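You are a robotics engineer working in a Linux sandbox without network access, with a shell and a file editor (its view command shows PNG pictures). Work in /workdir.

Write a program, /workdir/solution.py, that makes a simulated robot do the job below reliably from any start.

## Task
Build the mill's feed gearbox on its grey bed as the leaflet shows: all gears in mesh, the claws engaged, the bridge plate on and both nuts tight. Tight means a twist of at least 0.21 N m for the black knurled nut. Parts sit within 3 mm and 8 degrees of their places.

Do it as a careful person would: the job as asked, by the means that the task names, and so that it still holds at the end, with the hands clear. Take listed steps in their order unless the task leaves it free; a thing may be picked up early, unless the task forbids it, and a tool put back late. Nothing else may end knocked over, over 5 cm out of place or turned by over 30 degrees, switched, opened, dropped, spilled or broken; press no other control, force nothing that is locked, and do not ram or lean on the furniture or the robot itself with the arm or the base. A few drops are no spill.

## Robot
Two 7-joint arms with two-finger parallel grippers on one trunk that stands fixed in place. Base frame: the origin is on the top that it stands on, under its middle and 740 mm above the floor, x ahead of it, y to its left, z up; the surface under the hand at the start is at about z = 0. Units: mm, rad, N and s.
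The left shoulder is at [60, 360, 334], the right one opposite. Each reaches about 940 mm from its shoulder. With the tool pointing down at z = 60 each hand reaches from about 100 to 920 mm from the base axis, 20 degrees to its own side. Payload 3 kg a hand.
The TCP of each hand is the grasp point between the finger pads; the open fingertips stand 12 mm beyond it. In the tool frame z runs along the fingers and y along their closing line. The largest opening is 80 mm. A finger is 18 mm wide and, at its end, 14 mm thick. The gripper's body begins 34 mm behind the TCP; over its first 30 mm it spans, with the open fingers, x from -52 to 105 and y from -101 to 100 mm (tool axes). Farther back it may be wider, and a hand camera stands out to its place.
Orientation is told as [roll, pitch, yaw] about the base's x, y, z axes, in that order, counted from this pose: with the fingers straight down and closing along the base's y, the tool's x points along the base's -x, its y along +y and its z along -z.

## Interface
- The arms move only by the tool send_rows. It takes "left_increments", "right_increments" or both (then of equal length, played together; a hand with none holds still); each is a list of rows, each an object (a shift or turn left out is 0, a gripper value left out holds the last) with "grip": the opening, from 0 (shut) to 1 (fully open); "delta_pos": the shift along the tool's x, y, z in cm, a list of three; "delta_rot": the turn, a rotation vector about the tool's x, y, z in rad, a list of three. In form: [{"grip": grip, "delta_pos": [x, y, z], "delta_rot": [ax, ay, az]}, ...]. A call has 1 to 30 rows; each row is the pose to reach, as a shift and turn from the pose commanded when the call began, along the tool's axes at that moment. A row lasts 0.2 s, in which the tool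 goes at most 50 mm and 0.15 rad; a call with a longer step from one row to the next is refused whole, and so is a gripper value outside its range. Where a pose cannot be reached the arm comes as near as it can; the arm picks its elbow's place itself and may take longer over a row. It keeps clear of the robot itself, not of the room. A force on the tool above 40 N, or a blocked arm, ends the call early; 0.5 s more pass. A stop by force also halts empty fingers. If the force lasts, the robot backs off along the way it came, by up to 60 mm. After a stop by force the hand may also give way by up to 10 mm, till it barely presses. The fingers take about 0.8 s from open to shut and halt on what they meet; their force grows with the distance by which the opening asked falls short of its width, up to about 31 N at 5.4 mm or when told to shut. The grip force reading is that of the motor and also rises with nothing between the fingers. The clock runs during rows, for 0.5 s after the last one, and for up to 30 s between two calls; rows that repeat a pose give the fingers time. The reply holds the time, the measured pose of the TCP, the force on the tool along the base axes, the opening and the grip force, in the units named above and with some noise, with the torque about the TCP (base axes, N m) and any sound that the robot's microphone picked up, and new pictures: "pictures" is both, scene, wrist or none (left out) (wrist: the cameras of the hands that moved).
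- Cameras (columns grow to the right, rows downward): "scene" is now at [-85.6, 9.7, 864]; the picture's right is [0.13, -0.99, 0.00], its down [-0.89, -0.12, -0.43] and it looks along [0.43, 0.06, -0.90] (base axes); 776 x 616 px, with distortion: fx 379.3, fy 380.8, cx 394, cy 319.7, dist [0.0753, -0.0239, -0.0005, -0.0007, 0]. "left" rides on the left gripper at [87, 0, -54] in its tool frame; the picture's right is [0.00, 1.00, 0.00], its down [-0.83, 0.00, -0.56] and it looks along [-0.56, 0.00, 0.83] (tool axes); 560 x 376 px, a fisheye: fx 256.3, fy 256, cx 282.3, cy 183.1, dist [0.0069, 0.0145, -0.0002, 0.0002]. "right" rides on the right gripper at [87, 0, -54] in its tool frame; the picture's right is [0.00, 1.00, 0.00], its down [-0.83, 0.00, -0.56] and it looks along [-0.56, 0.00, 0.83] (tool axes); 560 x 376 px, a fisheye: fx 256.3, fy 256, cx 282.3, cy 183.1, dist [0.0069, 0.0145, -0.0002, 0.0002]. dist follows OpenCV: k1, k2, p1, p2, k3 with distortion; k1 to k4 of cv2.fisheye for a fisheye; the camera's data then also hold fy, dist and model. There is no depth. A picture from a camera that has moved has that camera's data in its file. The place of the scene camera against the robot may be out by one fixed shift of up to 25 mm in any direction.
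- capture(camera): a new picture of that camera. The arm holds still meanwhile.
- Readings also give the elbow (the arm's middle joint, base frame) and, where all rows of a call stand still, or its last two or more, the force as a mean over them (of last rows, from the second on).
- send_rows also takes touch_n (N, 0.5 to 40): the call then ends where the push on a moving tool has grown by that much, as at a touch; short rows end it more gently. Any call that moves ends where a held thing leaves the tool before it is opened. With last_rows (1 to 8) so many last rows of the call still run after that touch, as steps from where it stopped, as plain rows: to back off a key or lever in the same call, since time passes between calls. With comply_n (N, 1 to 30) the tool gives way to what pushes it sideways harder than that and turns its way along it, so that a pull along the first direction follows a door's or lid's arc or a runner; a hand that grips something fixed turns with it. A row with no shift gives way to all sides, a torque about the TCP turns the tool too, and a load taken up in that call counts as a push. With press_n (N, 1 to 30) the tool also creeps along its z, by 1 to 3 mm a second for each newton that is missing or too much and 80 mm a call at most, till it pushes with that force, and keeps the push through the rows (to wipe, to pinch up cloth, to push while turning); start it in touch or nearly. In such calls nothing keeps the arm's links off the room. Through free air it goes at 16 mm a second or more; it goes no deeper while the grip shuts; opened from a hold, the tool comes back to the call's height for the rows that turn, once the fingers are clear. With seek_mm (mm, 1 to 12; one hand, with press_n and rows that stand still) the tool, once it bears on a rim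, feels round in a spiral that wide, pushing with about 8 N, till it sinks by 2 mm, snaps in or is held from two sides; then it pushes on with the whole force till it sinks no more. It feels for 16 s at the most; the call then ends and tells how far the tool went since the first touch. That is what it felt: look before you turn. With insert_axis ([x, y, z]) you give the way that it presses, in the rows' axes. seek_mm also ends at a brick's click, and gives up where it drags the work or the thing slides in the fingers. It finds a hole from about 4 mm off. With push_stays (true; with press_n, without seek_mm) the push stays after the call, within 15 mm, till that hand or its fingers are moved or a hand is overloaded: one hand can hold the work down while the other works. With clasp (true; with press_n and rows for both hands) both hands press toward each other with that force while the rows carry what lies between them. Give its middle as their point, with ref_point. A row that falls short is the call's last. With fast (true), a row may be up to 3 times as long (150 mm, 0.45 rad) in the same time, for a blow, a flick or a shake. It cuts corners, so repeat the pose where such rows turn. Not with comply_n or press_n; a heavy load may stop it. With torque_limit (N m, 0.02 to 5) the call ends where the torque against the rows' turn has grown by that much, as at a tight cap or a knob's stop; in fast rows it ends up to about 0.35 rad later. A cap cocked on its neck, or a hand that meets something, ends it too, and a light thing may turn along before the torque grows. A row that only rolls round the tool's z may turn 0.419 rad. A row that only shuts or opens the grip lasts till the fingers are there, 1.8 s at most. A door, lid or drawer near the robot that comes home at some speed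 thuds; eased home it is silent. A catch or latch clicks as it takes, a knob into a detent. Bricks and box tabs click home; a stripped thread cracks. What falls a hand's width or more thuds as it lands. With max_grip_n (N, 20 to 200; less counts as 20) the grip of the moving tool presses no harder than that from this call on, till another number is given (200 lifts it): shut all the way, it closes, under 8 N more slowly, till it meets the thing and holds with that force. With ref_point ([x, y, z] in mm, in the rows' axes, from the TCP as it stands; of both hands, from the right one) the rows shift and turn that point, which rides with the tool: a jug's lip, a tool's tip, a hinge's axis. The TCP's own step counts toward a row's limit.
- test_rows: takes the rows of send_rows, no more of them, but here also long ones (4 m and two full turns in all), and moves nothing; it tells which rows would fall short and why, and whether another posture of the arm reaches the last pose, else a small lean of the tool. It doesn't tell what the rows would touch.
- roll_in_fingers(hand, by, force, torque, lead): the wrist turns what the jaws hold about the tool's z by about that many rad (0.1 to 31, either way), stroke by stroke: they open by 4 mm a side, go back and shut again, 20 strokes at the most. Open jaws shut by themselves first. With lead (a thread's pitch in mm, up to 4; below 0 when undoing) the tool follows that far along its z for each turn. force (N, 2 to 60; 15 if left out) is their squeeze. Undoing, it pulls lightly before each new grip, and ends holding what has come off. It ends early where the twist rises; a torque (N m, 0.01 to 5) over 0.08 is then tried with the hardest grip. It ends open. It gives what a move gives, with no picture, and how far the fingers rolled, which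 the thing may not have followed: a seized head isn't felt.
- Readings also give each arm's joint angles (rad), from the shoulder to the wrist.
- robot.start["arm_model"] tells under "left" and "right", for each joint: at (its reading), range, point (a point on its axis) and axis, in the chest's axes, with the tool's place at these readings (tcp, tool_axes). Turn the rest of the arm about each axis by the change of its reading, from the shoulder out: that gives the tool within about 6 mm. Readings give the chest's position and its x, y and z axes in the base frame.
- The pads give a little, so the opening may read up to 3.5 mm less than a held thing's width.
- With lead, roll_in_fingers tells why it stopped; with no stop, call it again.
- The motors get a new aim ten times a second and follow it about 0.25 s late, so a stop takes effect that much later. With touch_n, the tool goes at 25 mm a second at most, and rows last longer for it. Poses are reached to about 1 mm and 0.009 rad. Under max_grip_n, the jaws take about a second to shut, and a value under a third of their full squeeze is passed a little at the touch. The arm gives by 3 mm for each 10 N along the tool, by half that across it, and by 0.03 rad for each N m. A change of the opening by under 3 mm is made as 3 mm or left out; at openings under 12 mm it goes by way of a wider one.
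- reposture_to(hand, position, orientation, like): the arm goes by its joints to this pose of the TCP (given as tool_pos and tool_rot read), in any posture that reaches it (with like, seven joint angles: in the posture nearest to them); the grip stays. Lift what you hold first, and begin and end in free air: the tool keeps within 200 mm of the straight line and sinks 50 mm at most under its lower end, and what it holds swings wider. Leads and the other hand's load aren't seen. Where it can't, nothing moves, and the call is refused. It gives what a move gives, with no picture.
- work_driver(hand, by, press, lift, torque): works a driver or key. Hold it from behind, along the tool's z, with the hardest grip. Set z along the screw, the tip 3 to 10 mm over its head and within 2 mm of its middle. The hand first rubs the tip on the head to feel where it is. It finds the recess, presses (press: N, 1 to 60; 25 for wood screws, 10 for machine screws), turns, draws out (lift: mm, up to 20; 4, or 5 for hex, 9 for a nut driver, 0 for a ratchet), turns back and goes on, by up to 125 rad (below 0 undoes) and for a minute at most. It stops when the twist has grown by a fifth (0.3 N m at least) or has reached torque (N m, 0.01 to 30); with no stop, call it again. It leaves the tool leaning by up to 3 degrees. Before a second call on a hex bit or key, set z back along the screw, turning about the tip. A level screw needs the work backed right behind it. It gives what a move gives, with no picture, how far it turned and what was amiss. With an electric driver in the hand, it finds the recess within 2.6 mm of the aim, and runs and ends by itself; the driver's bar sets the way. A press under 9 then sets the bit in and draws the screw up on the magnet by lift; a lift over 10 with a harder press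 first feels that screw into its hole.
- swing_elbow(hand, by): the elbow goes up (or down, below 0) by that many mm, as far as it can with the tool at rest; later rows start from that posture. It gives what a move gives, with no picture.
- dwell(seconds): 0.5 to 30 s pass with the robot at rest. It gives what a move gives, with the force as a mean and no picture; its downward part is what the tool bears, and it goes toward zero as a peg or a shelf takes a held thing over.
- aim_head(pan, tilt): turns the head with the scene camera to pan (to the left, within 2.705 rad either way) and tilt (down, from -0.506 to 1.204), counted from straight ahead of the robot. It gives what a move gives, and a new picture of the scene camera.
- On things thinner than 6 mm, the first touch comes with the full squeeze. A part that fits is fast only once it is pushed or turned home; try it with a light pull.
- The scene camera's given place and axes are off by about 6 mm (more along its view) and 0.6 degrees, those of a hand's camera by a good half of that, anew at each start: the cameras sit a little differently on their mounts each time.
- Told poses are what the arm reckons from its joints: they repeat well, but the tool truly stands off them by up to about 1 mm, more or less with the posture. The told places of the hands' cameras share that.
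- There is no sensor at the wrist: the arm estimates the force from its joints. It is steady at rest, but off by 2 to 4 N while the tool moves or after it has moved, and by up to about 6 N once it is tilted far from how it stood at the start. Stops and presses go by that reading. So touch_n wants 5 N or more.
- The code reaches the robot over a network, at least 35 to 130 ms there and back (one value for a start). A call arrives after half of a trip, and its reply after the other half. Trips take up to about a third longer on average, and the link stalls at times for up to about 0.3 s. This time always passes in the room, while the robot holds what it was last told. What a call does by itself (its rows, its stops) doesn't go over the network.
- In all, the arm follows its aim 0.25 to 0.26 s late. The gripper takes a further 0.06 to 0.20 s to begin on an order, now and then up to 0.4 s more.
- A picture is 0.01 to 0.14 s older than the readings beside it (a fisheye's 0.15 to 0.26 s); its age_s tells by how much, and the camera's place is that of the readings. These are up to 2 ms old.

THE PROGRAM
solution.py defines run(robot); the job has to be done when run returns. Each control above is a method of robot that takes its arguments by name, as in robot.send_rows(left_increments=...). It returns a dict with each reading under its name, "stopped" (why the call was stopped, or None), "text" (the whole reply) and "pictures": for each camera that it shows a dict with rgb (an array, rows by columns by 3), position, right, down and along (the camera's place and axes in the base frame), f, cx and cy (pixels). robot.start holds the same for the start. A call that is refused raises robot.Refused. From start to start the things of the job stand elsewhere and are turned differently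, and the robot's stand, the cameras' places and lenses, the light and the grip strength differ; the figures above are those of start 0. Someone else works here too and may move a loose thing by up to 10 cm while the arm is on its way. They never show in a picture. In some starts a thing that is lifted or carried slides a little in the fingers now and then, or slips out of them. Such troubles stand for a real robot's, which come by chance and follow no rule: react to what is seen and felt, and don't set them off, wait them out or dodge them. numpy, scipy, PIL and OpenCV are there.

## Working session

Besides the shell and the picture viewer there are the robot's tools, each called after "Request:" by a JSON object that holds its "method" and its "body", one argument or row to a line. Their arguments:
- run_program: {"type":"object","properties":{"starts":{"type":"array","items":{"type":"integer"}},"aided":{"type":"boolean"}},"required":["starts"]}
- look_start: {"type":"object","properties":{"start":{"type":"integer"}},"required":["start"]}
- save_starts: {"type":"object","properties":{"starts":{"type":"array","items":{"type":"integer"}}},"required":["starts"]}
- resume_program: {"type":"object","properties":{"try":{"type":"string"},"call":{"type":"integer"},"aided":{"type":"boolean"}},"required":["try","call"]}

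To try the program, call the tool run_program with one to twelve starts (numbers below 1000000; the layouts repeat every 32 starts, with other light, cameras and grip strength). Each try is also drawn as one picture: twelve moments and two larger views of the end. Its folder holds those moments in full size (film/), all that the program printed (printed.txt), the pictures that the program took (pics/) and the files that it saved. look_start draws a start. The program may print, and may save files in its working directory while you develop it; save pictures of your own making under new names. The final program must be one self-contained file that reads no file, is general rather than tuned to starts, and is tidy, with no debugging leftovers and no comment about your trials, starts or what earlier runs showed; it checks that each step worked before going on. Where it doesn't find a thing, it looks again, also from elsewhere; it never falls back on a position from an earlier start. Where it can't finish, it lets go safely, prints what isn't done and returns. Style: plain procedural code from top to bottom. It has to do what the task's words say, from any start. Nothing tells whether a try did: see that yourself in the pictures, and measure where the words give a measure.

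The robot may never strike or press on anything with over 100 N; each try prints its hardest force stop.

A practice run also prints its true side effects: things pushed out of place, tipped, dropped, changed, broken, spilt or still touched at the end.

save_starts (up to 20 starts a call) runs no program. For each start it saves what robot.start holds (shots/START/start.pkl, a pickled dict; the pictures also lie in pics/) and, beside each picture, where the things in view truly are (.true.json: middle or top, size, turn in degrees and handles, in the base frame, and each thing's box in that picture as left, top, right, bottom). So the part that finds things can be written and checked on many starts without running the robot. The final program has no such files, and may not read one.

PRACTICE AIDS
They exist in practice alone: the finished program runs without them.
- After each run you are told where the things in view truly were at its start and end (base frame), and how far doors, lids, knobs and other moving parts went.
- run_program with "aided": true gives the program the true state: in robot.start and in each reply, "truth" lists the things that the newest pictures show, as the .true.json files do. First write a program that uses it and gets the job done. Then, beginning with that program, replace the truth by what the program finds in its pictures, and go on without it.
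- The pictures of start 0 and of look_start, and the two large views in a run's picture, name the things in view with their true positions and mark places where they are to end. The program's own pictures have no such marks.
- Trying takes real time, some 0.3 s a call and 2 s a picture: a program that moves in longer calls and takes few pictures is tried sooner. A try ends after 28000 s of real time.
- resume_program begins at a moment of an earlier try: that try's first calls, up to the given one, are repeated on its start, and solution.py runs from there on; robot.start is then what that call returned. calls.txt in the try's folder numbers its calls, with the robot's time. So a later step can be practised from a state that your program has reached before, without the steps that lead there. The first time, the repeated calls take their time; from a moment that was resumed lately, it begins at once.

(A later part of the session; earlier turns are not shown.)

```bash
cd /workdir; ls; wc -l src/*.py; cat src/g_steps.py
```

```text
build.py
lib0.py
log.txt
mont.py
pics
runs
shots
solution.py
src
src_v1
start0
svm.py
tmp
   258 src/a_head.py
   192 src/b_arm.py
   117 src/c_see.py
    88 src/d_fit.py
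   158 src/e_survey.py
   156 src/f_plan.py
   294 src/f_refind.py
   650 src/g_steps.py
    79 src/x_kin.py
    60 src/x_vis.py
    41 src/y_dbg.py
    21 src/z_drop.py
     5 src/z_peek.py
    16 src/z_r.py
     9 src/z_survey.py
    40 src/z_t1.py
     7 src/z_t2.py
    19 src/z_t3.py
    37 src/z_t4.py
    40 src/z_t5.py
    26 src/z_t6.py
    35 src/z_t7.py
    28 src/z_t8.py
    11 src/z_t9.py
  2387 total
# ---------------------------------------------------------------- picking up

def make_grip(width, tilt, foot, later, spin=0., askew=0., risk=0.):
    """A grip tells the part's width, the hand's tilt, where the part's foot is in the tool's axes, the hand's tilt and
    the part's lean when it is put down again, how far the part's yaw is ahead of the hand's once the fingers are shut,
    by how much the fingers turn the part as they shut, a cost for how unsure it is, and the span that the open fingers must clear."""
    return dict(width=width, tilt=tilt, foot=foot, later=later, spin=spin, askew=askew, risk=risk + 10 * abs(askew),
                span=width / np.cos(askew) + 18 * np.tan(abs(askew)))


def least_height(tilt):
    """The height of the TCP at which the finger tips, the plug or the camera come close to what the part rests on."""
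    sin, cos = np.sin(tilt), np.cos(tilt)
    return max(1.5 + 9 * abs(sin) + 12 * cos, 5 + 52 * sin - 44 * cos, 5 - 106 * sin - 42 * cos)


def standing_grips(thing, tilt):
    """Tilted fingers reach as far down as straight ones. A tall part can also be taken by its very top,
    one that is hard to reach by the fingers' foremost corners, and the plate anywhere near its middle."""
    kind, sin, cos = thing['kind'], abs(np.sin(tilt)), np.cos(tilt)
    holds = [(width, height, 0., 0., 0.) for width, height, steepest in THINGS[kind]['grips'] if abs(tilt) <= steepest]
    width, height, _ = THINGS[kind]['grips'][0]
    if height_of(kind) > 40 and abs(tilt) < .4:
        holds.append((width, height_of(kind) + 3, 0., 0., 12.))
    if height_of(kind) > 40 and tilt > .75:
        holds.append((width, height - 4, -7., 0., 7.))
    if kind in SMALL_PARTS and -.5 < tilt < 0:
        holds.append((width, height - 4, 10., 0., 7.))
    if kind == 'plate' and holds:
        holds = [(width, height, ahead, spin, .08 * abs(ahead)) for ahead in np.arange(-60., 61., 20.) for spin in (0., np.pi)]
    return [make_grip(width, tilt, tool_axes(0., tilt).T @ (ahead - max(12 * sin - 9 * cos, 0), 0.,
                                                            -max(height + 9 * sin + 12 * cos - 12, least_height(tilt))),
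                      (tilt, 0.), spin, risk=risk)
            for width, height, ahead, spin, risk in holds]


def lying_grips(thing, tilt):
    """A part that lies or leans is taken by its sides or its ends, if need be askew. Where the hand can tilt far enough,
    as with its camera dipped toward the part's top, it stands the part up; else it lays it flat elsewhere."""
    shape, lean, length = THINGS[thing['kind']], thing['lean'], height_of(thing['kind'])
    girth, height, _ = max(shape['grips'])
    height, flat = min(height, length - 4), np.pi / 2 - shape['lying'][1]
    sides = [(girth, length, along, way) for along in {height, max(height - 25, length / 2)} for way in (0., np.pi)]
    ends = [(length, girth, length / 2, way) for way in (-np.pi / 2, np.pi / 2) if lean == flat]
    holds = [(width, along, spin, askew, tilt, flat) for width, across, along, spin in sides + ends
             for askew in (0., .3, -.3, .6, -.6) if abs(askew) < .6 * np.arctan2(across, width) and (lean > 1 or not askew)]
    holds += [(girth, height, spin, 0., hand_tilt, 0.) for hand_tilt in (tilt, *(() if tilt else DIPS)) for spin in (0., np.pi)]
    grips = []
    for width, along, spin, askew, hand_tilt, later_lean in holds:
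        line, yaw = axes_of(thing)[:, 2], thing['yaw'] - spin + askew
        axes, later_tilt = tool_axes(yaw, hand_tilt), hand_tilt + np.cos(spin) * (later_lean - lean)
        lift = max(least_height(hand_tilt) - shape['lying'][0] - along * line[2], max(shell(thing['kind']))[0] - 28, 0)
        back = abs(np.sin(spin)) * (12 * np.sin(hand_tilt) + 9 * np.cos(hand_tilt) - 8)
        foot = axes.T @ -(along * line + lift * UP + back * heading(yaw))
        if lift < 11 + 2 * abs(hand_tilt) and -.45 < later_tilt < 1.4 and min(foot[2], foot[2] + length * line @ axes[:, 2]) > -30:
            grips.append(make_grip(width, hand_tilt, foot, (later_tilt, later_lean), spin, askew, .08 * abs(foot[0])))
    return grips


def leaning_grips(thing, tilt):
    """An axle that leans in its hole is taken from any side: the fingers set it straight as far as it leans toward one of them."""
    grips = []
    for spin in ALL_YAWS[::2]:
        kept, lost = thing['lean'] * np.cos(spin), thing['lean'] * abs(np.sin(spin))
        grips += [dict(grip, tilt=tilt, spin=spin, span=grip['span'] + 2 * lost * height_of('axle'), risk=grip['risk'] + 20 * lost)
                  for grip in standing_grips(thing, tilt - kept)[:1]]
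    return grips


def upturned_grips(thing, tilt):
    """A steeply tilted hand can tip a part that is upside down onto its side; else it can only put it elsewhere."""
    radius, bottom, top = max(shell(thing['kind']))
    height = height_of(thing['kind'])
    foot = (-max(12 * np.sin(tilt) - 9 * np.cos(tilt), 0), 0., height - max(height - (bottom + top) / 2 + 3, least_height(tilt)))
    later = (max(tilt - np.pi / 2, -.4 - radius / 130), np.pi / 2) if tilt > .8 else (tilt, np.pi)
    return [make_grip(2 * radius - .5, tilt, tool_axes(0., tilt).T @ foot, later)]


def grips_for(thing, tilt):
    """All grips in that tilt, with a name, the fingers' opening, and how far aslant and aside the hand comes down.
    Where it cannot choose its yaw, the fingers may come down barely opened. For a part that stands on the mat a tilted hand
    may come down aslant, and one finger may rake a small part to the hand's middle."""
    lean = thing['lean']
    maker = standing_grips if not lean else leaning_grips if lean <= STAND_PLAY else lying_grips if is_lying(thing) else upturned_grips
    entries = [(FINGER_ROOM, 0., 0.)]
    if has_direction(thing):
        entries.append((NARROW_ROOM, 0., 0.))
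    elif thing['place'][2] == 0:
        slants = (0., .45 * np.sign(tilt)) if abs(tilt - .1) > .5 else (0.,)
        asides = (0., -22., 22.) if thing['kind'] in SMALL_PARTS else (0.,)
        entries = [(50. if aside else FINGER_ROOM, slant, aside) for slant in slants for aside in asides]
    return [dict(grip, opening=grip['span'] + room, slant=slant, aside=aside,
                 risk=grip['risk'] + 6 * (room < FINGER_ROOM) + 8 * bool(slant) + 14 * bool(aside),
                 name=(grip['tilt'], grip['spin'], grip['askew'], grip['width'] + room, round(grip['foot'][0]), slant, aside))
            for grip in maker(thing, tilt) for room, slant, aside in entries]


def has_direction(thing):
    return thing['kind'] == 'plate' or is_lying(thing)


def ways_to_part(hand, points, thing, grip):
    yaws = [thing['yaw'] - grip['spin'] + grip['askew']] if has_direction(thing) else ALL_YAWS
    return ways_to(hand, points, thing['place'], grip['foot'] + (0., grip['aside'], 0.), grip['opening'], grip['tilt'], yaws, grip['slant'])


def ways_to_seat(hand, points, step, grip):
    (kind, along, seat), (tilt, lean) = step, grip['later']
    if lean or (abs(tilt) > .4 and kind == 'nut') or (step, hand, tilt) in S['unreached']:
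        return []
    yaws = [S['bed'][hand][2] - grip['spin']] if kind == 'plate' else ALL_YAWS
    return ways_to(hand, points, on_bed(hand, along, seat), grip['foot'], grip['width'] + RELEASE_ROOM, tilt, yaws)


def best_plan(step, parts, after=()):
    """The easiest way to get one of these parts for a step, now or after other steps,
    as (cost, part, hand, grip, whether it can go straight to its seat)."""
    choices = [(hand, thing, obstacles(hand, thing, after)) for hand in S['hands'] for thing in parts]
    plans = []
    for tilt in TILTS:
        for hand, thing, points in choices:
            for grip in grips_for(thing, tilt):
                at_part = [] if (hand, grip['name']) in thing['failed'] else ways_to_part(hand, points, thing, grip)
                if at_part:
                    at_seat = ways_to_seat(hand, points, step, grip)
                    cost = at_part[0][0] + grip['risk'] + sum(5 + 10 * (name[1] == grip['spin']) for _, name in thing['failed'])
                    cost += min(at_seat[0][0], DETOUR_COST) / 2 if at_seat else DETOUR_COST * (1 + grip['later'][1])
                    plans.append((cost, thing, hand, grip, bool(at_seat)))
        if plans and min(plan[0] for plan in plans) < .5 * DETOUR_COST + 14 * abs(tilt):
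            break
    return min(plans, key=lambda plan: plan[0], default=None)


def aim_at(thing, hand, grip):
    """Goes to a part, measures it and brings the hand right over it. Returns the TCP's place in that grip,
    or None where the way is barred or the part is not as was thought."""
    planned = dict(thing)
    if not come_over(hand, ways_to_part(hand, obstacles(hand, thing), thing, grip), grip['slant']):
        return thing['failed'].add((hand, grip['name']))
    set_opening(hand, grip['opening'] or 40.)
    D['tag'] = 'high_' + thing['kind'][:5]; D['info'] = dict(thing)  #DBG
    follow_moves(look(hand))
    if apart(thing['place'], planned['place']) > 12:
        return None
    z = min(top_of(thing) + (100 if thing['kind'] == 'plate' else 45), APPROACH_HEIGHT)
    move(hand, above(*S['aim'][hand], z, grip['slant']))
    if S['reading']['stopped']:
        return thing['failed'].add((hand, grip['name']))
    D['tag'] = 'low_' + thing['kind'][:5]; D['info'] = dict(thing)  #DBG
    if not measure(look(hand), thing):
        failed = thing['failed'] | {(hand, grip['name'])}
        find_again(thing)
        if apart(thing['place'], planned['place']) < 12:
            thing['failed'] = failed
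        return None
    if abs(wrap(thing['yaw'] - planned['yaw'])) > .3:
        return None
    axes = turn(UP, thing['yaw'] - planned['yaw']) @ S['aim'][hand][1]
    grasp = thing['place'] - axes @ (grip['foot'] + (0., grip['aside'], 0.))
    move(hand, above(grasp, axes, z, grip['slant']), axes)
    return grasp


def close_on(hand, grasp, top, grip):
    """Lowers the open fingers round a part, a little to one side where they touch something, and shuts them."""
    axes = S['aim'][hand][1]
    for shift in (0., .9, -.9, 1.8, -1.8):
        goal = grasp + shift * axes[:, 1]
        move(hand, above(goal, axes, max(top + 17, BED_TOP + 16, grasp[2] + 4), grip['slant']))
        if S['reading']['stopped']:
            break
        arrived = move(hand, goal, step=3., touch_n=8) or pose(hand)[0][2] < grasp[2] + 2
        if not arrived: log('   TOUCHED', shift, pose(hand)[0] - grasp, bool(S['reading']['stopped']))  #DBG
        if arrived:
            set_opening(hand, 0.)
            log('   grip', hand, 'width', opening(hand), pose(hand)[0] - grasp)  #DBG
            return grip['width'] - 5 < opening(hand) < grip['width'] + 2.5
        if not S['reading']['stopped']:
            break
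        move(hand, at_height(pose(hand)[0], pose(hand)[0][2] + 4))
    return False


def pick(thing, hand, grip):
    """Takes a part. Tells whether the hand holds it."""
    grasp = aim_at(thing, hand, grip)
    if grasp is None:
        return False
    gripped = close_on(hand, grasp, top_of(thing), grip)
    pos, axes = pose(hand)
    missed = opening(hand) < 3
    if gripped:
        foot = axes.T @ (thing['place'] - pos)
        foot[1] = 0. if grip['askew'] else grip['foot'][1]
        S['held'] = dict(grip, thing=thing, hand=hand, width=opening(hand), foot=foot, points=(cloud(thing)[::7] - pos) @ axes)
    else:
        log('   PICK FAILED', pose(hand)[0] - grasp, S['reading']['stopped'], opening(hand))  #DBG
        thing['failed'].add((hand, grip['name']))
        set_opening(hand, grip['opening'])
    move(hand, above(*S['aim'][hand], APPROACH_HEIGHT, grip['slant']))
    if missed:
        find_again(thing)
    return gripped


# ---------------------------------------------------------------- dragging

def foot_under_tips(kind, tilt, offset=0.):
    """Where a part's foot is in the tool's axes when the finger tips rest on its top, that far from its middle."""
    return (-9 * np.sign(tilt), 0., 12.) - tool_axes(0., tilt).T @ (offset, 0., height_of(kind))


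def dragging_grips(thing, tilt):
    """The shut finger tips rest on the top of a wide part, at its middle or near its hub's rim."""
    kind = thing['kind']
    holds = ([(0., spin) for spin in ALL_YAWS[::6]] if kind == 'plate' else
             [(offset, 0.) for offset in {0., np.sign(tilt) * (THINGS[kind]['body'][-1][0] - 4)}])
    return [dict(make_grip(0., tilt, foot_under_tips(kind, tilt, offset), None, spin), opening=0., slant=0., aside=0., name=('drag', spin, tilt, offset))
            for offset, spin in holds]


def best_drag(step, thing, hand, points, pos, axes):
    """The shift, free for the part and for the hand in that pose, after which the part is easiest to take, or None."""
    home, edge = thing['place'], cloud(thing)[::5, :2]
    tree, shifts = KDTree(np.vstack([cloud(other) for other in others_than(thing)] + [S['clutter']])[:, :2]), []
    for direction in RING[::3]:
        for distance in np.arange(5., 61., 5.):
            shift = distance * direction
            if tree.query(edge + shift[:2])[0].min() < 4 or gaps(points, pos + shift, axes, 0.).min() <= 0 or not posture(hand, pos + shift, axes):
                break
            if distance in (15, 30, 60):
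                thing['place'] = home + shift
                plan = best_plan(step, [thing])
                shifts += [(plan[0] + distance / 10, shift)] if plan else []
    thing['place'] = home
    return min(shifts, key=lambda entry: entry[0], default=(0., None))[1]


def drag(step, thing):
    """Slides a wide, low part that no grip fits to a place where one does. Tells whether there was a way to try."""
    if thing['lean'] or thing['kind'] not in ('plate', 'steel gear', 'brass gear', 'cream gear'):
        return False
    for tilt, hand in [(tilt, hand) for tilt in TILTS for hand in S['hands']]:
        points = obstacles(hand, thing)
        for grip in dragging_grips(thing, tilt):
            ways = [] if (hand, grip['name']) in thing['failed'] else ways_to_part(hand, points, thing, grip)
            if not ways or best_drag(step, thing, hand, points, *ways[0][1:]) is None:
                continue
            log('DRAG', thing['kind'], thing['place'], hand, grip['name'], 'cost %.1f' % ways[0][0], 't', S['reading']['t'])  #DBG
            spot = aim_at(thing, hand, grip)
            shift = None if spot is None else best_drag(step, thing, hand, points, spot, S['aim'][hand][1])
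< truncated lines 292-374 >
...n place_of(hand, S['held']['foot'])


def can_turn(hand, points, step, grip, angle):
    """Whether the hand, in that grip on a step's part, has room and postures to turn so far about the upright."""
    for between in np.linspace(0., angle, int(abs(angle) / .13) + 2)[1:]:
        axes = turn(UP, between) @ S['aim'][hand][1]
        pos = on_bed(hand, *step[1:]) - axes @ grip['foot']
        if not posture(hand, pos, axes) or gaps(points, pos, axes, grip['width'] + RELEASE_ROOM).min() <= 0:
            return False
    return True


def slide_on(hand, step):
    """Lowers the held part, feeling for its hole where it meets a rim and turning it where teeth or claws meet end on.
    Tells whether it is far enough on to be let go; one that has slid down in the fingers seems a little high."""
    kind, along, seat = step
    goal, foot, axes = on_bed(hand, along, seat), S['held']['foot'], S['aim'][hand][1]
    points, (lowest, highest, angles) = obstacles(hand, S['held']['thing']), TURNS.get(kind, (0., 0., ()))
    turns = [turn(UP, angle) @ axes for angle in angles if can_turn(hand, points, step, S['held'], angle)]
    carry(hand, foot, at_height(goal, entry_height(step) + 12))
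    felt_at = []
    while True:
        z = lower(hand, foot, goal, seat - 1.5)
        high, vain = z > seat + MOST_SLIDE, sum(abs(height - z) < 2 for height in felt_at)
        if turns and (lowest < z - seat < highest or high and vain):
            carry(hand, foot, at_height(goal, z + 3))
            carry(hand, foot, at_height(goal, z + 3), turns.pop(0))
        elif high and vain < 2 and len(felt_at) < 4:
            felt_at.append(z)
            goal = feel_for_hole(hand)
            carry(hand, foot, goal + UP)
        else:
            return not high or z < entry_height(step) - 12


def longest_stroke(hand, nut, step, grip):
    """Brings the hand over a stud. Returns its axes before and after the longest stroke that it has room for, and the angle."""
    place, axes, points, limits = on_bed(hand, step[1], STUD_TOP + 10), S['aim'][hand][1], obstacles(hand, nut), []
    carry(hand, grip['foot'], place)
    for way in (1, -1):
        turns = [turn(UP, angle) @ axes for angle in way * np.arange(.25, 1.51, .25) if can_turn(hand, points, step, grip, angle)]
        while turns and not can_reach(hand, *[(place - turned @ grip['foot'], turned) for turned in turns]):
            turns.pop()
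        limits.append(turns[-1] if turns else axes)
    return *limits, wrap(yaw_of(limits[0]) - yaw_of(limits[1]))


def stroke(hand, foot, axes):
    """Turns the nut till the hand has these axes, following the thread down."""
    pos, before = S['aim'][hand]
    carry(hand, foot, pos + before @ foot - wrap(yaw_of(before) - yaw_of(axes)) * THREAD_LEAD * UP, axes)
    log('   stroke %.2f' % wrap(yaw_of(before) - yaw_of(pose(hand)[1])), pose(hand)[0], (S['reading']['stopped'] or '')[:40], S['reading'][hand + '_wrist_force'], S['reading'][hand + '_torque'], S['reading'][hand + '_grasp_force'])  #DBG


def start_nut(hand, step):
    """Sets the held nut on its stud, turns it once and pulls lightly. Tells whether the thread has caught."""
    goal, foot = on_bed(hand, step[1], STUD_TOP + 10), S['held']['foot']
    first, last, sweep = longest_stroke(hand, S['held']['thing'], step, S['held'])
    for _ in range(4 if sweep > LEAST_STROKE else 0):
        carry(hand, foot, goal)
        carry(hand, foot, goal, first)
        if lower(hand, foot, goal, STUD_TOP - 4, 1.) > STUD_TOP + 1:
            goal = at_height(feel_for_hole(hand), goal[2])
        stroke(hand, foot, last)
        pos = pose(hand)[0]
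        caught = not move(hand, pos + 6 * UP, step=.7, touch_n=10)
        log('   pull', caught, pose(hand)[0] - pos, S['reading'][hand + '_wrist_force'])  #DBG
        if caught:
            move(hand, pos)
            return True
    return False


def tighten(hand, sweep):
    """Turns on in small steps, and counts how often the fingers are forced apart over a corner of the knurl.
    A free nut follows them; only a tight one makes them slip, at a twist of 0.3 to 0.5 N m."""
    slips, narrowest, (pos, first) = 0, opening(hand), S['aim'][hand]
    widths = []  #DBG
    for angle in np.arange(.09, sweep, .09):
        move(hand, pos, turn(UP, -angle) @ first)
        widths.append(S['reading'][hand + '_torque'][2])  #DBG
        if opening(hand) > narrowest + .4:
            slips, narrowest = slips + 1, opening(hand)
        narrowest = min(narrowest, opening(hand))
    log('   tighten', slips, 'grip', S['reading'][hand + '_grasp_force'], 'torque', np.percentile(widths, [10, 50, 90]), np.array(widths))  #DBG
    return slips


def come_to_nut(nut, step):
    """Brings an open hand over a nut on its stud, as upright as it can. Returns the hand, its grip and its longest stroke."""
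    for tilt in TILTS[:4]:
        grip = standing_grips(nut, tilt)[0]
        for hand in sorted(S['hands'], key=lambda hand: hand != S['working']):
            if come_over(hand, ways_to_seat(hand, obstacles(hand, nut), step, grip)):
                set_opening(hand, grip['width'] + RELEASE_ROOM)
                first, last, sweep = longest_stroke(hand, nut, step, grip)
                if sweep > LEAST_STROKE:
                    return hand, grip, first, last, sweep
    raise Stuck('no hand has room to turn the nut')


def run_down(nut, step, z):
    """Runs a nut down its stud from that height, stroke by stroke, and tightens it.
    Returns the height at which it ends, or zero where the fingers do not find it."""
    _, along, seat = step
    hand, grip, first, last, sweep = come_to_nut(nut, step)
    z, slips, there = min(z, STUD_TOP - 1.5), 0, True
    log('   run down', hand, grip['tilt'], 'sweep %.2f' % sweep, 'from %.1f' % z, 't', S['reading']['t'])  #DBG
    for _ in np.arange(0., 60., sweep):
        carry(hand, grip['foot'], on_bed(hand, along, max(z, seat)), first)
        move(hand, width=0., rest=4, max_grip_n=NUT_GRIP)
        there = opening(hand) > grip['width'] - 5
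        if there and z > seat + .3:
            stroke(hand, grip['foot'], last)
        elif there:
            slips += tighten(hand, sweep)
        z -= wrap(yaw_of(first) - yaw_of(pose(hand)[1])) * THREAD_LEAD
        set_opening(hand, grip['width'] + RELEASE_ROOM)
        if slips >= 4 or not there:
            break
    log('   turned to %.1f' % z, slips, there)  #DBG
    move(hand, rest=1, max_grip_n=200)
    rise(hand)
    if there and slips < 4:
        raise Stuck('the nut does not get tight')
    return seat if there else 0.


def height_on_pin(hand, thing, step):
    """Looks at a step's pin from close by. Returns the height of the part's foot on it, or None if it is not there."""
    kind, along, seat = step
    middle, reach = (seat + entry_height(step)) / 2, (entry_height(step) - seat) / 2 + 2
    over = on_bed(hand, along, max(seat + height_of(kind) + 35, STUD_TOP + 30))
    if not come_over(hand, ways_to(hand, obstacles(hand, thing), over, np.zeros(3), 80., .2, ALL_YAWS)):
        return None
    move(hand, over, width=80., rest=2)
    D['tag'] = 'pin_' + kind[:5]; D['info'] = dict(thing)  #DBG
    view = look(hand)
    trial = dict(thing, place=on_bed(hand, along, middle), yaw=0., lean=0.)
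    trial['place'], score = fit_edges([view], trial, [UP], reach)
    inner, outer, top = THINGS[kind]['face']
    face = sample(likeness(view, THINGS[kind]['colour']), project(view, trial['place'] + top * UP + (inner + outer) / 2 * RING))
    log('   ON PIN', kind, trial['place'], '%.2f %.2f' % (score, face.mean()), tr(over, kind))  #DBG
    return trial['place'][2] if score > .45 and face.mean() > .1 else None


def feel_height(hand, thing, step, likely):
    """Sets the finger tips on a part, astride its pin. Returns the height of its foot, or the likely one where the hand has no room."""
    kind, along, seat = step
    goal, points = on_bed(hand, along, seat), obstacles(hand, thing)
    width = 0. if kind == 'axle' else sum(radius for radius, _ in THINGS[kind]['rims'][-2:])
    for tilt in TILTS:
        foot = foot_under_tips(kind, tilt)
        if come_over(hand, ways_to(hand, points, goal, foot, width, tilt, ALL_YAWS)):
            set_opening(hand, width)
            carry(hand, foot, at_height(goal, entry_height(step) + 4))
            z = lower(hand, foot, goal, seat - 7)
            log('   FELT', kind, 'tilt', tilt, '%.1f' % (z - seat), 'likely %.1f' % (likely - seat))  #DBG
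            if width:
                set_opening(hand, width + RELEASE_ROOM)
            rise(hand)
            return z
    return likely


def finish(hand, thing, step, likely):
    """Feels how high a part sits on its pin, or screws a nut down. One that is above its seat is to be taken again,
    and one that is not there is looked for."""
    kind, along, seat = step
    z = seat if kind == 'plate' else run_down(thing, step, likely) if kind == 'nut' else feel_height(hand, thing, step, likely)
    if z < seat - 6:
        thing.update(place=on_bed(hand, along), lean=0., failed=set())
        return find_again(thing)
    loose = z > seat + 2.5
    thing.update(place=on_bed(hand, along, z if loose else seat), yaw=S['bed'][hand][2], lean=0., loose=loose)


def settle(hand, thing, step):
    """Looks whether a part that was lost over its pin has fallen onto it."""
    z = height_on_pin(hand, thing, step)
    if z is None:
        find_again(thing)
    else:
        finish(hand, thing, step, z)


def set_in(hand, step):
    """Takes the held part to its place, brings it home and lets go. Where it can't, the part is still held."""
    held = S['held']
    if not come_over(hand, ways_to_seat(hand, obstacles(hand, held['thing']), step, held)):
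        return S['unreached'].add((step, hand, held['later'][0]))
    if D['aided']: D['tag'] = 'held_' + step[0][:5]; D['info'] = dict(S['held']); look(hand); held_error(hand)  #DBG
    if not (start_nut if step[0] == 'nut' else slide_on)(hand, step):
        return rise(hand)
    z = place_of(hand, held['foot'])[2]
    let_go(hand)
    finish(hand, held['thing'], step, z)


# ---------------------------------------------------------------- the job

def loose_parts(kind):
    return [thing for thing in S['things'] if thing['kind'] == kind and thing['loose']]


def fetch(step, parts, aside=False):
    """Makes one try at one of these parts: it goes to its seat, or to a handier place. One that has gone astray
    comes first, since it may be in the way. Tells whether the step is done."""
    astray = [thing for thing in parts if thing['lean'] or thing['place'][2] > STAND_FLOOR]
    plan = best_plan(step, astray) or best_plan(step, parts)
    if plan is None:
        if not any(drag(step, thing) for thing in parts):
            plan_afresh(step, parts)
        return False
    cost, thing, hand, grip, direct = plan
    log(step, hand, grip['name'], thing['place'], 'lean %.2f' % thing['lean'], 'cost %.1f' % cost, direct, 't', S['reading']['t'])  #DBG
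    fallen = thing['lean'] > 0
    try:
        if not pick(thing, hand, grip) and is_on_pin(thing):
            settle(hand, thing, step)
        if S['held'] and direct and not aside:
            set_in(hand, step)
        if S['held']:
            put_down(hand)
            if fallen:
                find_again(thing)
    except Dropped:
        place, S['held'] = place_of(hand, S['held']['foot']), None
        log('DROPPED', thing['kind'], place, S['reading']['t'], S['reading']['stopped'])  #DBG
        thing.update(place=at_height(place, 0.), lean=0., failed=set())
        set_opening(hand, grip['width'] + RELEASE_ROOM)
        rise(hand)
        if apart(place, on_bed(hand, step[1])) < 25 and thing['kind'] != 'plate':
            settle(hand, thing, step)
        else:
            find_again(thing)
    return not thing['loose']


def plan_afresh(step, parts):
    """Forgets the ways that failed with these parts, to try them once more."""
    if not any(thing['failed'] for thing in parts):
        raise Stuck('no way to take the ' + step[0])
    for thing in parts:
        thing['failed'] = set()
    S['unreached'].clear()


def make_room():
    """Moves those parts to an open place that the growing gearbox would keep the hand from."""
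    last_steps = {step[0]: number for number, step in enumerate(STEPS) if step[0] != 'axle'}
    for kind, number in last_steps.items():
        for thing in loose_parts(kind):
            for _ in range(20):
                later = best_plan(STEPS[number], [thing], STEPS[:number])
                if not later or later[0] > 1.5 * DETOUR_COST: log('later', kind, thing['place'], later and later[0])  #DBG
                if later and later[0] < 1.5 * DETOUR_COST:
                    break
                if best_plan(STEPS[number], [thing]):
                    fetch(STEPS[number], [thing], aside=True)
                elif not drag(STEPS[number], thing):
                    break


def check_nuts():
    """Looks at the finished gearbox once more, and says so if a nut does not show on its stud."""
    views = look_about(on_bed(S['working'], BED_MIDDLE))
    for nut in [thing for thing in S['things'] if thing['kind'] == 'nut']:
        log('   last look', [fit_edges([view], nut, LEVEL, 2.) for view in views])  #DBG
        if all(fit_edges([view], nut, LEVEL, 2.)[1] < .2 for view in views):
            print('A nut does not show on its stud.')


def clear_hands():
    hand = S['working']
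    if S['held']:
        try:
            put_down(hand)
        except (Stuck, Dropped):
            if S['held']:
                lower(hand, np.zeros(3), pose(hand)[0], 14.)
                let_go(hand)
    if hand:
        withdraw(hand)
        rise(hand, 280.)


def begin(robot):
    S.clear()
    S.update(robot=robot, reading=robot.start, model=robot.start['arm_model'], chest=np.array(robot.start['chest position']),
             mount={hand: MOUNT for hand in HANDS}, mat={}, bed={}, views=[], things=[], working=None,
             hands=[], clutter=np.zeros((0, 3)), held=None, unreached=set())
    S['aim'] = {hand: pose(hand) for hand in HANDS}


def run(robot):
    begin(robot)
    D['aided'] = 'truth' in robot.start and D['held']  #DBG
    to_do = list(STEPS)
    try:
        survey()
        take_stock()
        map_clutter()
        save('survey')  #DBG
        while to_do:
            if len(STEPS) - len(to_do) in (0, len(AXLE_PLACES)):
                make_room()
            if not any(fetch(to_do[0], loose_parts(to_do[0][0])) for _ in range(40)):
                raise Stuck('the %s could not be set in' % to_do[0][0])
            to_do.pop(0)
            save('step%d' % (len(STEPS) - len(to_do)))  #DBG
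        check_nuts()
        print('The gearbox is built.')
    except (Stuck, robot.Refused) as trouble:
        print('Stopped: %s. Not done: %s.' % (trouble, ', '.join(kind for kind, _, _ in to_do)))
    clear_hands()
```

```bash
cd /workdir; sed -n 225,318p src/g_steps.py
```

```text
    tree, shifts = KDTree(np.vstack([cloud(other) for other in others_than(thing)] + [S['clutter']])[:, :2]), []
    for direction in RING[::3]:
        for distance in np.arange(5., 61., 5.):
            shift = distance * direction
            if tree.query(edge + shift[:2])[0].min() < 4 or gaps(points, pos + shift, axes, 0.).min() <= 0 or not posture(hand, pos + shift, axes):
                break
            if distance in (15, 30, 60):
                thing['place'] = home + shift
                plan = best_plan(step, [thing])
                shifts += [(plan[0] + distance / 10, shift)] if plan else []
    thing['place'] = home
    return min(shifts, key=lambda entry: entry[0], default=(0., None))[1]


def drag(step, thing):
    """Slides a wide, low part that no grip fits to a place where one does. Tells whether there was a way to try."""
    if thing['lean'] or thing['kind'] not in ('plate', 'steel gear', 'brass gear', 'cream gear'):
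        return False
    for tilt, hand in [(tilt, hand) for tilt in TILTS for hand in S['hands']]:
        points = obstacles(hand, thing)
        for grip in dragging_grips(thing, tilt):
            ways = [] if (hand, grip['name']) in thing['failed'] else ways_to_part(hand, points, thing, grip)
            if not ways or best_drag(step, thing, hand, points, *ways[0][1:]) is None:
                continue
            log('DRAG', thing['kind'], thing['place'], hand, grip['name'], 'cost %.1f' % ways[0][0], 't', S['reading']['t'])  #DBG
            spot = aim_at(thing, hand, grip)
            shift = None if spot is None else best_drag(step, thing, hand, points, spot, S['aim'][hand][1])
            if shift is not None:
                set_opening(hand, 0.)
                move(hand, spot + 15 * UP)
                move(hand, spot - 4 * UP, step=1., touch_n=6)
                log('   on top', pose(hand)[0] - spot, S['reading'][hand + '_wrist_force'], 'shift', shift)  #DBG
                move(hand, rest=3, press_n=DRAG_PRESS, insert_axis=downward(hand))
                log('   pressed', pose(hand)[0] - spot, S['reading'][hand + '_wrist_force'])  #DBG
                move(hand, pose(hand)[0] + shift, step=3., press_n=DRAG_PRESS, insert_axis=downward(hand))
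                log('   dragged', pose(hand)[0] - spot, S['reading'][hand + '_wrist_force'], lost_truth(thing))  #DBG
                thing['place'] = thing['place'] + at_height(pose(hand)[0] - spot, 0.)
                find_again(thing)
            elif spot is not None:
                thing['failed'].add((hand, grip['name']))
            return True
    return False


# ---------------------------------------------------------------- putting down

def let_go(hand):
    width, S['held'] = S['held']['width'], None
    set_opening(hand, width + RELEASE_ROOM)
    rise(hand)


def free_places(hand, thing, points, yaws):
    """Where a part can lie on the open mat, as (place, yaw), the roomiest and handiest first."""
    places = floor_grid((400, S['bed'][hand][1]), 160, 420, 20.).reshape(-1, 3)
    reach = {arm: np.linalg.norm(places - at_height(shoulder(arm), 0), axis=1) for arm in S['hands']}
    awkward = sum(np.maximum(np.abs(distance - 510) - 170, 0) * (1. if arm == hand else .2) for arm, distance in reach.items())
    tree, found = KDTree(points[:, :2]), []
    for yaw in yaws:
        edge = cloud(dict(thing, place=np.zeros(3), yaw=yaw))[::11]
        room = tree.query((places[:, None] + edge)[..., :2], distance_upper_bound=70.)[0].min(1)
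        cost = np.maximum(70 - room, 0) + awkward + .03 * np.linalg.norm(places - S['aim'][hand][0], axis=1)
        found += [(cost[index], places[index], yaw) for index in np.flatnonzero(room > 12)]
    return [(place, yaw) for _, place, yaw in sorted(found, key=lambda entry: entry[0])]


def can_be_stood_up(hand, points, thing):
    return any(ways_to_part(hand, points, thing, grip) for grip in grips_for(thing, 0.) if not grip['later'][1])


def put_down(hand):
    """Puts the held part on a free place of the mat; one that is to lie, so that it can be stood up from there."""
    held = S['held']
    thing, foot, (tilt, lean) = held['thing'], held['foot'], held['later']
    resting = dict(thing, lean=lean)
    rest = posed(thing, np.zeros(3), 0., lean)['place'][2] if lean else 0.
    z = max(least_height(tilt) - 2 + (tool_axes(0., tilt) @ foot)[2], rest)
    yaws = ALL_YAWS[::2] if thing['kind'] == 'plate' else np.pi + np.arange(-1.3, 1.4, .65) if is_lying(resting) else [0.]
    points, tries = obstacles(hand, thing, STEPS[:-3]), 0
    for place, yaw in free_places(hand, resting, points, yaws)[:400]:
        ways = ways_to(hand, points, at_height(place, z), foot, held['width'] + FINGER_ROOM + 10, tilt,
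                       [yaw - held['spin']] if has_direction(resting) else ALL_YAWS)
        if not ways or ways[0][0] > DETOUR_COST:
            continue
        if is_lying(resting) and not can_be_stood_up(hand, points, dict(resting, place=at_height(place, rest), yaw=yaw)):
            continue
        if come_over(hand, ways):
            carry(hand, foot, at_height(place, z + 20))
            lower(hand, foot, place, z - (3 if z == rest else 0), 1.)
            thing.update(place=at_height(place_of(hand, foot), rest), yaw=yaw, lean=lean, failed=set())
            log('   put down', thing['kind'], thing['place'], 'yaw %.2f lean %.2f cost %.1f' % (yaw, lean, ways[0][0]), 'z', z)  #DBG
            return let_go(hand)
        tries += 1
        if tries == 4:
```

```bash
cd /workdir; cat src/a_head.py; cat tmp/ed.py; cat tmp/g.sh
```

```text
"""Builds the mill's feed gearbox on its bed. Lengths are in mm, angles in rad, forces in N."""
import cv2
import numpy as np
from scipy.optimize import least_squares
from scipy.spatial import KDTree
from scipy.spatial.transform import Rotation
import pickle, time  #DBG

UP = np.array([0., 0., 1.])
LEVEL = np.eye(3)[:2]
RING = np.array([(np.cos(angle), np.sin(angle), 0.) for angle in np.arange(36) * np.pi / 18])
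ALL_YAWS = np.arange(24) * np.pi / 12

# The robot.
HANDS = ('right', 'left')
OTHER = {'right': 'left', 'left': 'right'}
SIDE = {'right': 1, 'left': -1}
DOWNWARD = np.diag([-1., 1., -1.])      # the tool's axes at roll = pitch = yaw = 0
UPPER_ARM, ELBOW_CRANK, FOREARM, WRIST_CRANK, HAND_LENGTH = 316., 82.5, 384., 88., 206.7
MOUNT = np.array([87., 0., -54.]), np.array([[0., -.827, -.5622], [1., 0., 0.], [0., -.5622, .827]])
MAST = np.array([-35., 0., 0.])                 # where its upper part stands, from the chest
BRACKET = (80., 36.)                            # how far the mast's bracket hides the bench, ahead and sideways
TRAVEL_HEIGHT, APPROACH_HEIGHT = 195., 165.     # of the TCP, for moves by the joints and for straight ones
TILTS = (0., .2, .35, -.35, .5, -.45, .6, -.55, .7, .8, .9, 1., 1.1)    # of the hand, where it cannot come straight down
DIPS = (-.42, -.55)                             # tilts in which it takes a lying part to stand it up
FINGER_ROOM, NARROW_ROOM = 14., 2.              # how much wider than a part the fingers come down
RELEASE_ROOM = 9.                               # and go up
MOST_SLIDE = 6.5                                # by which a part may have slid down in the fingers
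DETOUR_COST = 20.                               # of putting a part down and taking it again
NUT_GRIP = 30.                                  # which limits the twist on a nut
LEAST_STROKE = .7
DRAG_PRESS = 6.

# Where a hand looks over the bench from: angle toward the other arm, distance from its shoulder, height and tilt.
NEAR_SPOTS = [(inward, 400., 300., .45) for inward in (-.35, .15, .65, 1.15)]
FAR_SPOTS = [(inward, 540., 290., .25) for inward in (1.1, .6, .1, -.5)] + [(inward, 400., 300., .45) for inward in (-.9, -1.45)]

# The bed. Places on it are counted along its length from the middle axle, positive toward the nearer stud.
BED_MIDDLE, BED_TOP, HOLE_RADIUS = -7.5, 20., 5.2
AXLE_PLACES, AXLE_TOP = (52.5, 0., -52.5), 81.
STUD_PLACES, STUD_TOP, THREAD_LEAD = (100., -115.), 86., 1.25 / (2 * np.pi)
STAND_PLACES, STAND_FLOOR, STAND_PLAY = (-40., 0., 40.), 6., .18
KIT_REACH = 440.        # the kit lies within this distance to either side of its bed
WALL_DISTANCE = 470.    # behind the bed

# Colours as middle and spread of (log brightness, log red/green, log blue/green) against the mat.
COLOURS = {
    'mat': ((0., 0., 0.), (2., .07, .06)),
    'grey': ((.25, .17, .11), (.3, .06, .06)),
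    'bright': ((.85, .19, .15), (.33, .06, .06)),
    'black': ((-.2, .17, .18), (.35, .07, .07)),
    'cream': ((.75, .25, 0.), (.35, .06, .07)),
    'brass': ((.3, .38, -.85), (.6, .14, .3)),
    'copper': ((-.1, .56, -.3), (.6, .17, .2)),
    'wood': ((.1, .46, -.28), (.35, .08, .1)),
    'blue': ((0., .03, .33), (.6, .1, .11)),
}

# The things as they stand upright, with heights from their foot.
#   size: length, width and height of a flat thing      body: (radius, bottom, top) of a round thing's cylinders
#   rims: (radius, height) of its sharp edges           teeth: their number and outer radius
#   face: (inner radius, outer radius, height) of the coloured face by which it is known
#   grips: (width between the fingers, height of the TCP, steepest tilt of the hand)
#   lying: height of the foot and slope of the axis when it lies on its side
THINGS = {
    'bed': dict(size=(265., 84., BED_TOP), colour='grey'),
    'lugs': dict(size=(310., 26., 10.), colour='grey'),
    'stand': dict(size=(128., 48., 20.), colour='wood'),
    'plate': dict(size=(244., 30., 10.), colour='bright', grips=[(30., 13.5, .35)]),
    'stud': dict(body=[(4., 0., 66.)], rims=[(3., 66.)]),
    'axle': dict(body=[(5., 0., 76.)], rims=[(2.9, 0.), (2.9, 76.)], colour='bright', face=(0., 3., 76.),
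                 grips=[(10., 63., 1.1)], lying=(5., 0.), reversible=True),
    'axle in its hole': dict(body=[(5., 14., 76.)], rims=[(6., 14.), (2.9, 76.)]),
    'bush': dict(body=[(12.4, 0., 4.), (7.9, 4., 47.)], colour='copper', face=(4.5, 8., 47.),
                 rims=[(5., 0.), (12.4, 0.), (12.4, 4.), (7.9, 46.8), (5., 46.8)],
                 grips=[(16., 42., 1.1)], lying=(12.7, -.104)),
    'black gear': dict(body=[(14.5, 0., 12.), (12.2, 12., 42.)], teeth=(14, 20.), colour='black', face=(8.5, 12.2, 42.),
                       rims=[(8.2, 0.), (14.5, 0.), (14.5, 11.2), (12.2, 41.3), (8.2, 41.3)],
                       grips=[(24., 39., 1.1)], lying=(22., -.24)),
    'steel gear': dict(body=[(31.7, 0., 12.), (13.6, 12., 18.)], teeth=(28, 37.5), colour='bright', face=(14., 32., 12.), height=23.,
                       rims=[(8.1, 0.), (31.7, 0.), (31.7, 11.), (13.6, 17.2), (8.1, 17.2)],
                       grips=[(27., 24.7, .35), (74., 13.5, .85)], lying=(37., 0.)),
    'spacer': dict(body=[(12.3, 0., 23.)], colour='bright', face=(8.5, 12.3, 22.5),
                   rims=[(8.1, 0.), (12.3, 0.), (12.3, 22.1), (8.1, 22.1)],
                   grips=[(24., 26., 1.)], lying=(12., 0.), reversible=True),
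    'brass gear': dict(body=[(17., 5., 17.), (12., 17., 24.)], teeth=(16, 22.5), colour='brass',
                       face=(9., 18., 20.), rims=[(8.1, 5.5), (17., 5.5), (17., 16.3), (12., 23.3), (8.1, 23.3)],
                       grips=[(44., 19., 1.), (24., 30., .35)], lying=(22., 0.)),
    'cream gear': dict(body=[(29.3, 0., 12.), (13.6, 12., 19.)], teeth=(26, 35.), colour='cream', face=(9., 30., 12.),
                       rims=[(8.1, 0.), (29.3, 0.), (29.3, 11.), (13.6, 18.), (8.1, 18.)],
                       grips=[(69., 13.5, .85), (27., 25., .35)], lying=(34.5, 0.)),
    'pillar': dict(body=[(10.2, 0., 48.)], colour='blue', face=(4., 10.3, 47.5),
                   rims=[(4., 0.), (10.2, 0.), (10.2, 47.2), (4., 47.2)],
                   grips=[(20., 42., 1.1)], lying=(10., 0.), reversible=True),
    'nut': dict(body=[(8.7, 0., 5.), (14.8, 5., 17.)], colour='black', face=(5., 14.4, 17.),
                rims=[(4.4, .3), (8.7, .3), (8.7, 5.), (14.8, 5.5), (14.8, 16.2), (4.4, 16.2)],
                grips=[(29., 17., 1.)], lying=(14.6, 0.)),
}
SMALL_PARTS = ('nut', 'spacer')

# The leaflet's steps as (part, place on the bed, height of the part's foot when it is home).
STEPS = ([('axle', along, 5.) for along in AXLE_PLACES] + [('bush', along, 20.) for along in AXLE_PLACES] +
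         [('black gear', 52.5, 24.), ('steel gear', 0., 24.), ('spacer', -52.5, 24.), ('brass gear', 0., 42.),
          ('cream gear', -52.5, 47.)] + [('pillar', along, 20.) for along in STUD_PLACES] +
         [('plate', BED_MIDDLE, 68.)] + [('nut', along, 78.) for along in STUD_PLACES])

# Parts that may have to be turned to go home: between which heights teeth or claws meet end on, and the turns to try.
TURNS = {'steel gear': (10.7, 13.3, (.11, .055, -.055, .028, -.083, .083, -.028)),
         'cream gear': (10.7, 13.3, (.12, .06, -.06, .03, -.09, .09, -.03)),
         'brass gear': (2., 9.5, (.7, -.7, .35, -.35, 1.05, -1.05)),
         'plate': (0., 0., (.012, -.012, .024, -.024))}

S = {}      # all that the program has learnt so far


class Stuck(Exception):
    """A step cannot be finished."""


class Dropped(Exception):
    """The part has left the fingers."""


# ---------------------------------------------------------------- geometry

def turn(axis, angle):
    x, y, z = axis
    k = np.array([[0., -z, y], [z, 0., -x], [-y, x, 0.]])
    return np.eye(3) + np.sin(angle) * k + (1 - np.cos(angle)) * k @ k


def turn_vector(matrix):
    return cv2.Rodrigues(matrix)[0].ravel()


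def dot(a, b):
    return np.sum(a * b, -1, keepdims=True)


def unit(vector):
    return vector / np.sqrt(dot(vector, vector))


def wrap(angle, period=2 * np.pi):
    return (angle + period / 2) % period - period / 2


def heading(angle):
    return np.stack([np.cos(angle), np.sin(angle), np.zeros_like(angle)], -1)


def bearing(vector):
    return float(np.arctan2(vector[1], vector[0]))


def at_height(point, z):
    return np.array([point[0], point[1], z], float)


def apart(a, b):
    return float(np.hypot(a[0] - b[0], a[1] - b[1]))


def floor_grid(centre, reach_x, reach_y, cell):
    xs, ys = (centre[axis] + np.linspace(-reach, reach, round(2 * reach / cell) + 1) for axis, reach in enumerate((reach_x, reach_y)))
    return np.dstack(np.meshgrid(xs, ys, [0.], indexing='ij'))


def yaw_of(axes):
    return bearing(axes[:, 1]) - np.pi / 2


def tool_axes(yaw, tilt=0.):
    """Fingers down; a tilt about the closing line lifts the camera's side of the hand."""
    return turn(UP, yaw) @ turn((0., 1., 0.), tilt) @ DOWNWARD


# ---------------------------------------------------------------- things
# A thing has a kind, the place of its foot, a yaw, and a lean by which its top is tipped toward that yaw.

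def add_thing(kind, place, yaw=0., loose=True):
    S['things'].append(dict(kind=kind, place=place, yaw=yaw, lean=0., loose=loose, failed=set()))
    return S['things'][-1]


def is_flat(kind):
    return 'size' in THINGS[kind]


def height_of(kind):
    return THINGS[kind]['size'][2] if is_flat(kind) else THINGS[kind].get('height', THINGS[kind]['body'][-1][2])


def axes_of(thing):
    return turn(UP, thing['yaw']) @ turn((0., 1., 0.), thing['lean'])


def middle_of(thing):
    return thing['place'] + axes_of(thing)[:, 2] * height_of(thing['kind']) / 2


def shell(kind):
    """The cylinders of a round thing, teeth included."""
    body = THINGS[kind]['body']
    widest = max(body)[0]
    return [(THINGS[kind].get('teeth', (0, widest))[1] if radius == widest else radius, bottom, top) for radius, bottom, top in body]


def column(radius, bottom, top):
    rings = [(r, top) for r in np.arange(radius, 0, -8.)] + [(radius, z) for z in np.arange(bottom, top - 3, 10.)]
    return np.vstack([r * RING[::1 if r > 14 else 3] + z * UP for r, z in rings])


def cloud(thing):
    """Points on the outside of a thing."""
    if is_flat(thing['kind']):
        length, width, top = THINGS[thing['kind']]['size']
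        face = floor_grid((0, 0), length / 2, width / 2, 4.)
        edge = np.vstack([face[0], face[-1], face[:, 0], face[:, -1]])
        points = np.vstack([face.reshape(-1, 3) + top * UP] + [edge + z * UP for z in np.arange(0., top, 5.)])
    else:
        points = np.vstack([column(*piece) for piece in shell(thing['kind'])])
    return thing['place'] + points @ axes_of(thing).T


def top_of(thing):
    return cloud(thing)[:, 2].max()


def footprint(thing, points, margin):
    """Which of these points lie within the margin of a thing, seen from above."""
    kind = thing['kind']
    local = np.abs((points - middle_of(thing)) @ turn(UP, thing['yaw']))[..., :2]
    if is_flat(kind):
        return (local - np.array(THINGS[kind]['size'][:2]) / 2).max(-1) < margin
    if is_lying(thing):
        return (local - (height_of(kind) / 2, max(shell(kind))[0])).max(-1) < margin
    return np.linalg.norm(local, axis=-1) < max(shell(kind))[0] + margin


def is_lying(thing):
    return 0 < thing['lean'] < np.pi


def is_on_pin(thing):
    return thing['place'][2] > BED_TOP and not thing['lean'] and not is_flat(thing['kind'])


def others_than(thing):
    return [other for other in S['things'] if other is not thing]


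def on_bed(hand, along, z=0.):
    """A point over the bed's middle line, as that arm reckons it."""
    x, y, yaw = S['bed'][hand]
    return np.array([x, y, z]) + along * heading(yaw)


def edit(f,*pairs):
    f='/workdir/src/'+f; s=open(f).read()
    for x,y in pairs:
        assert s.count(x)==1,(x,s.count(x)); s=s.replace(x,y)
    open(f,'w').write(s)
def between(f,a,b,new):
    f='/workdir/src/'+f; s=open(f).read()
    i=s.index(a); j=s.index(b,i+1) if b else len(s)
    open(f,'w').write(s[:i]+new+s[j:])
def ed(f,x,y): edit(f+'.py',(x,y))
for d in "$@"; do echo == $d; grep -E "LET FALL|DROPPED|CANDIDATE|FAILED|MOVED|put down|refused|ON PIN|turned|STOP|DRAG|dragged|SOUND|SLID|PLATE|lean [1-9].* cost" $d/log.txt | grep -v "it sank and bears" | sed 's/; the commanded pose.*//; s/stopped in row [0-9]* ([a-z]* hand)://; s/1\.5707963267948966/1.57/; s/3\.141592653589793/3.14/; s/  */ /g' | cut -c1-170 | head -${N:-40}; done
```

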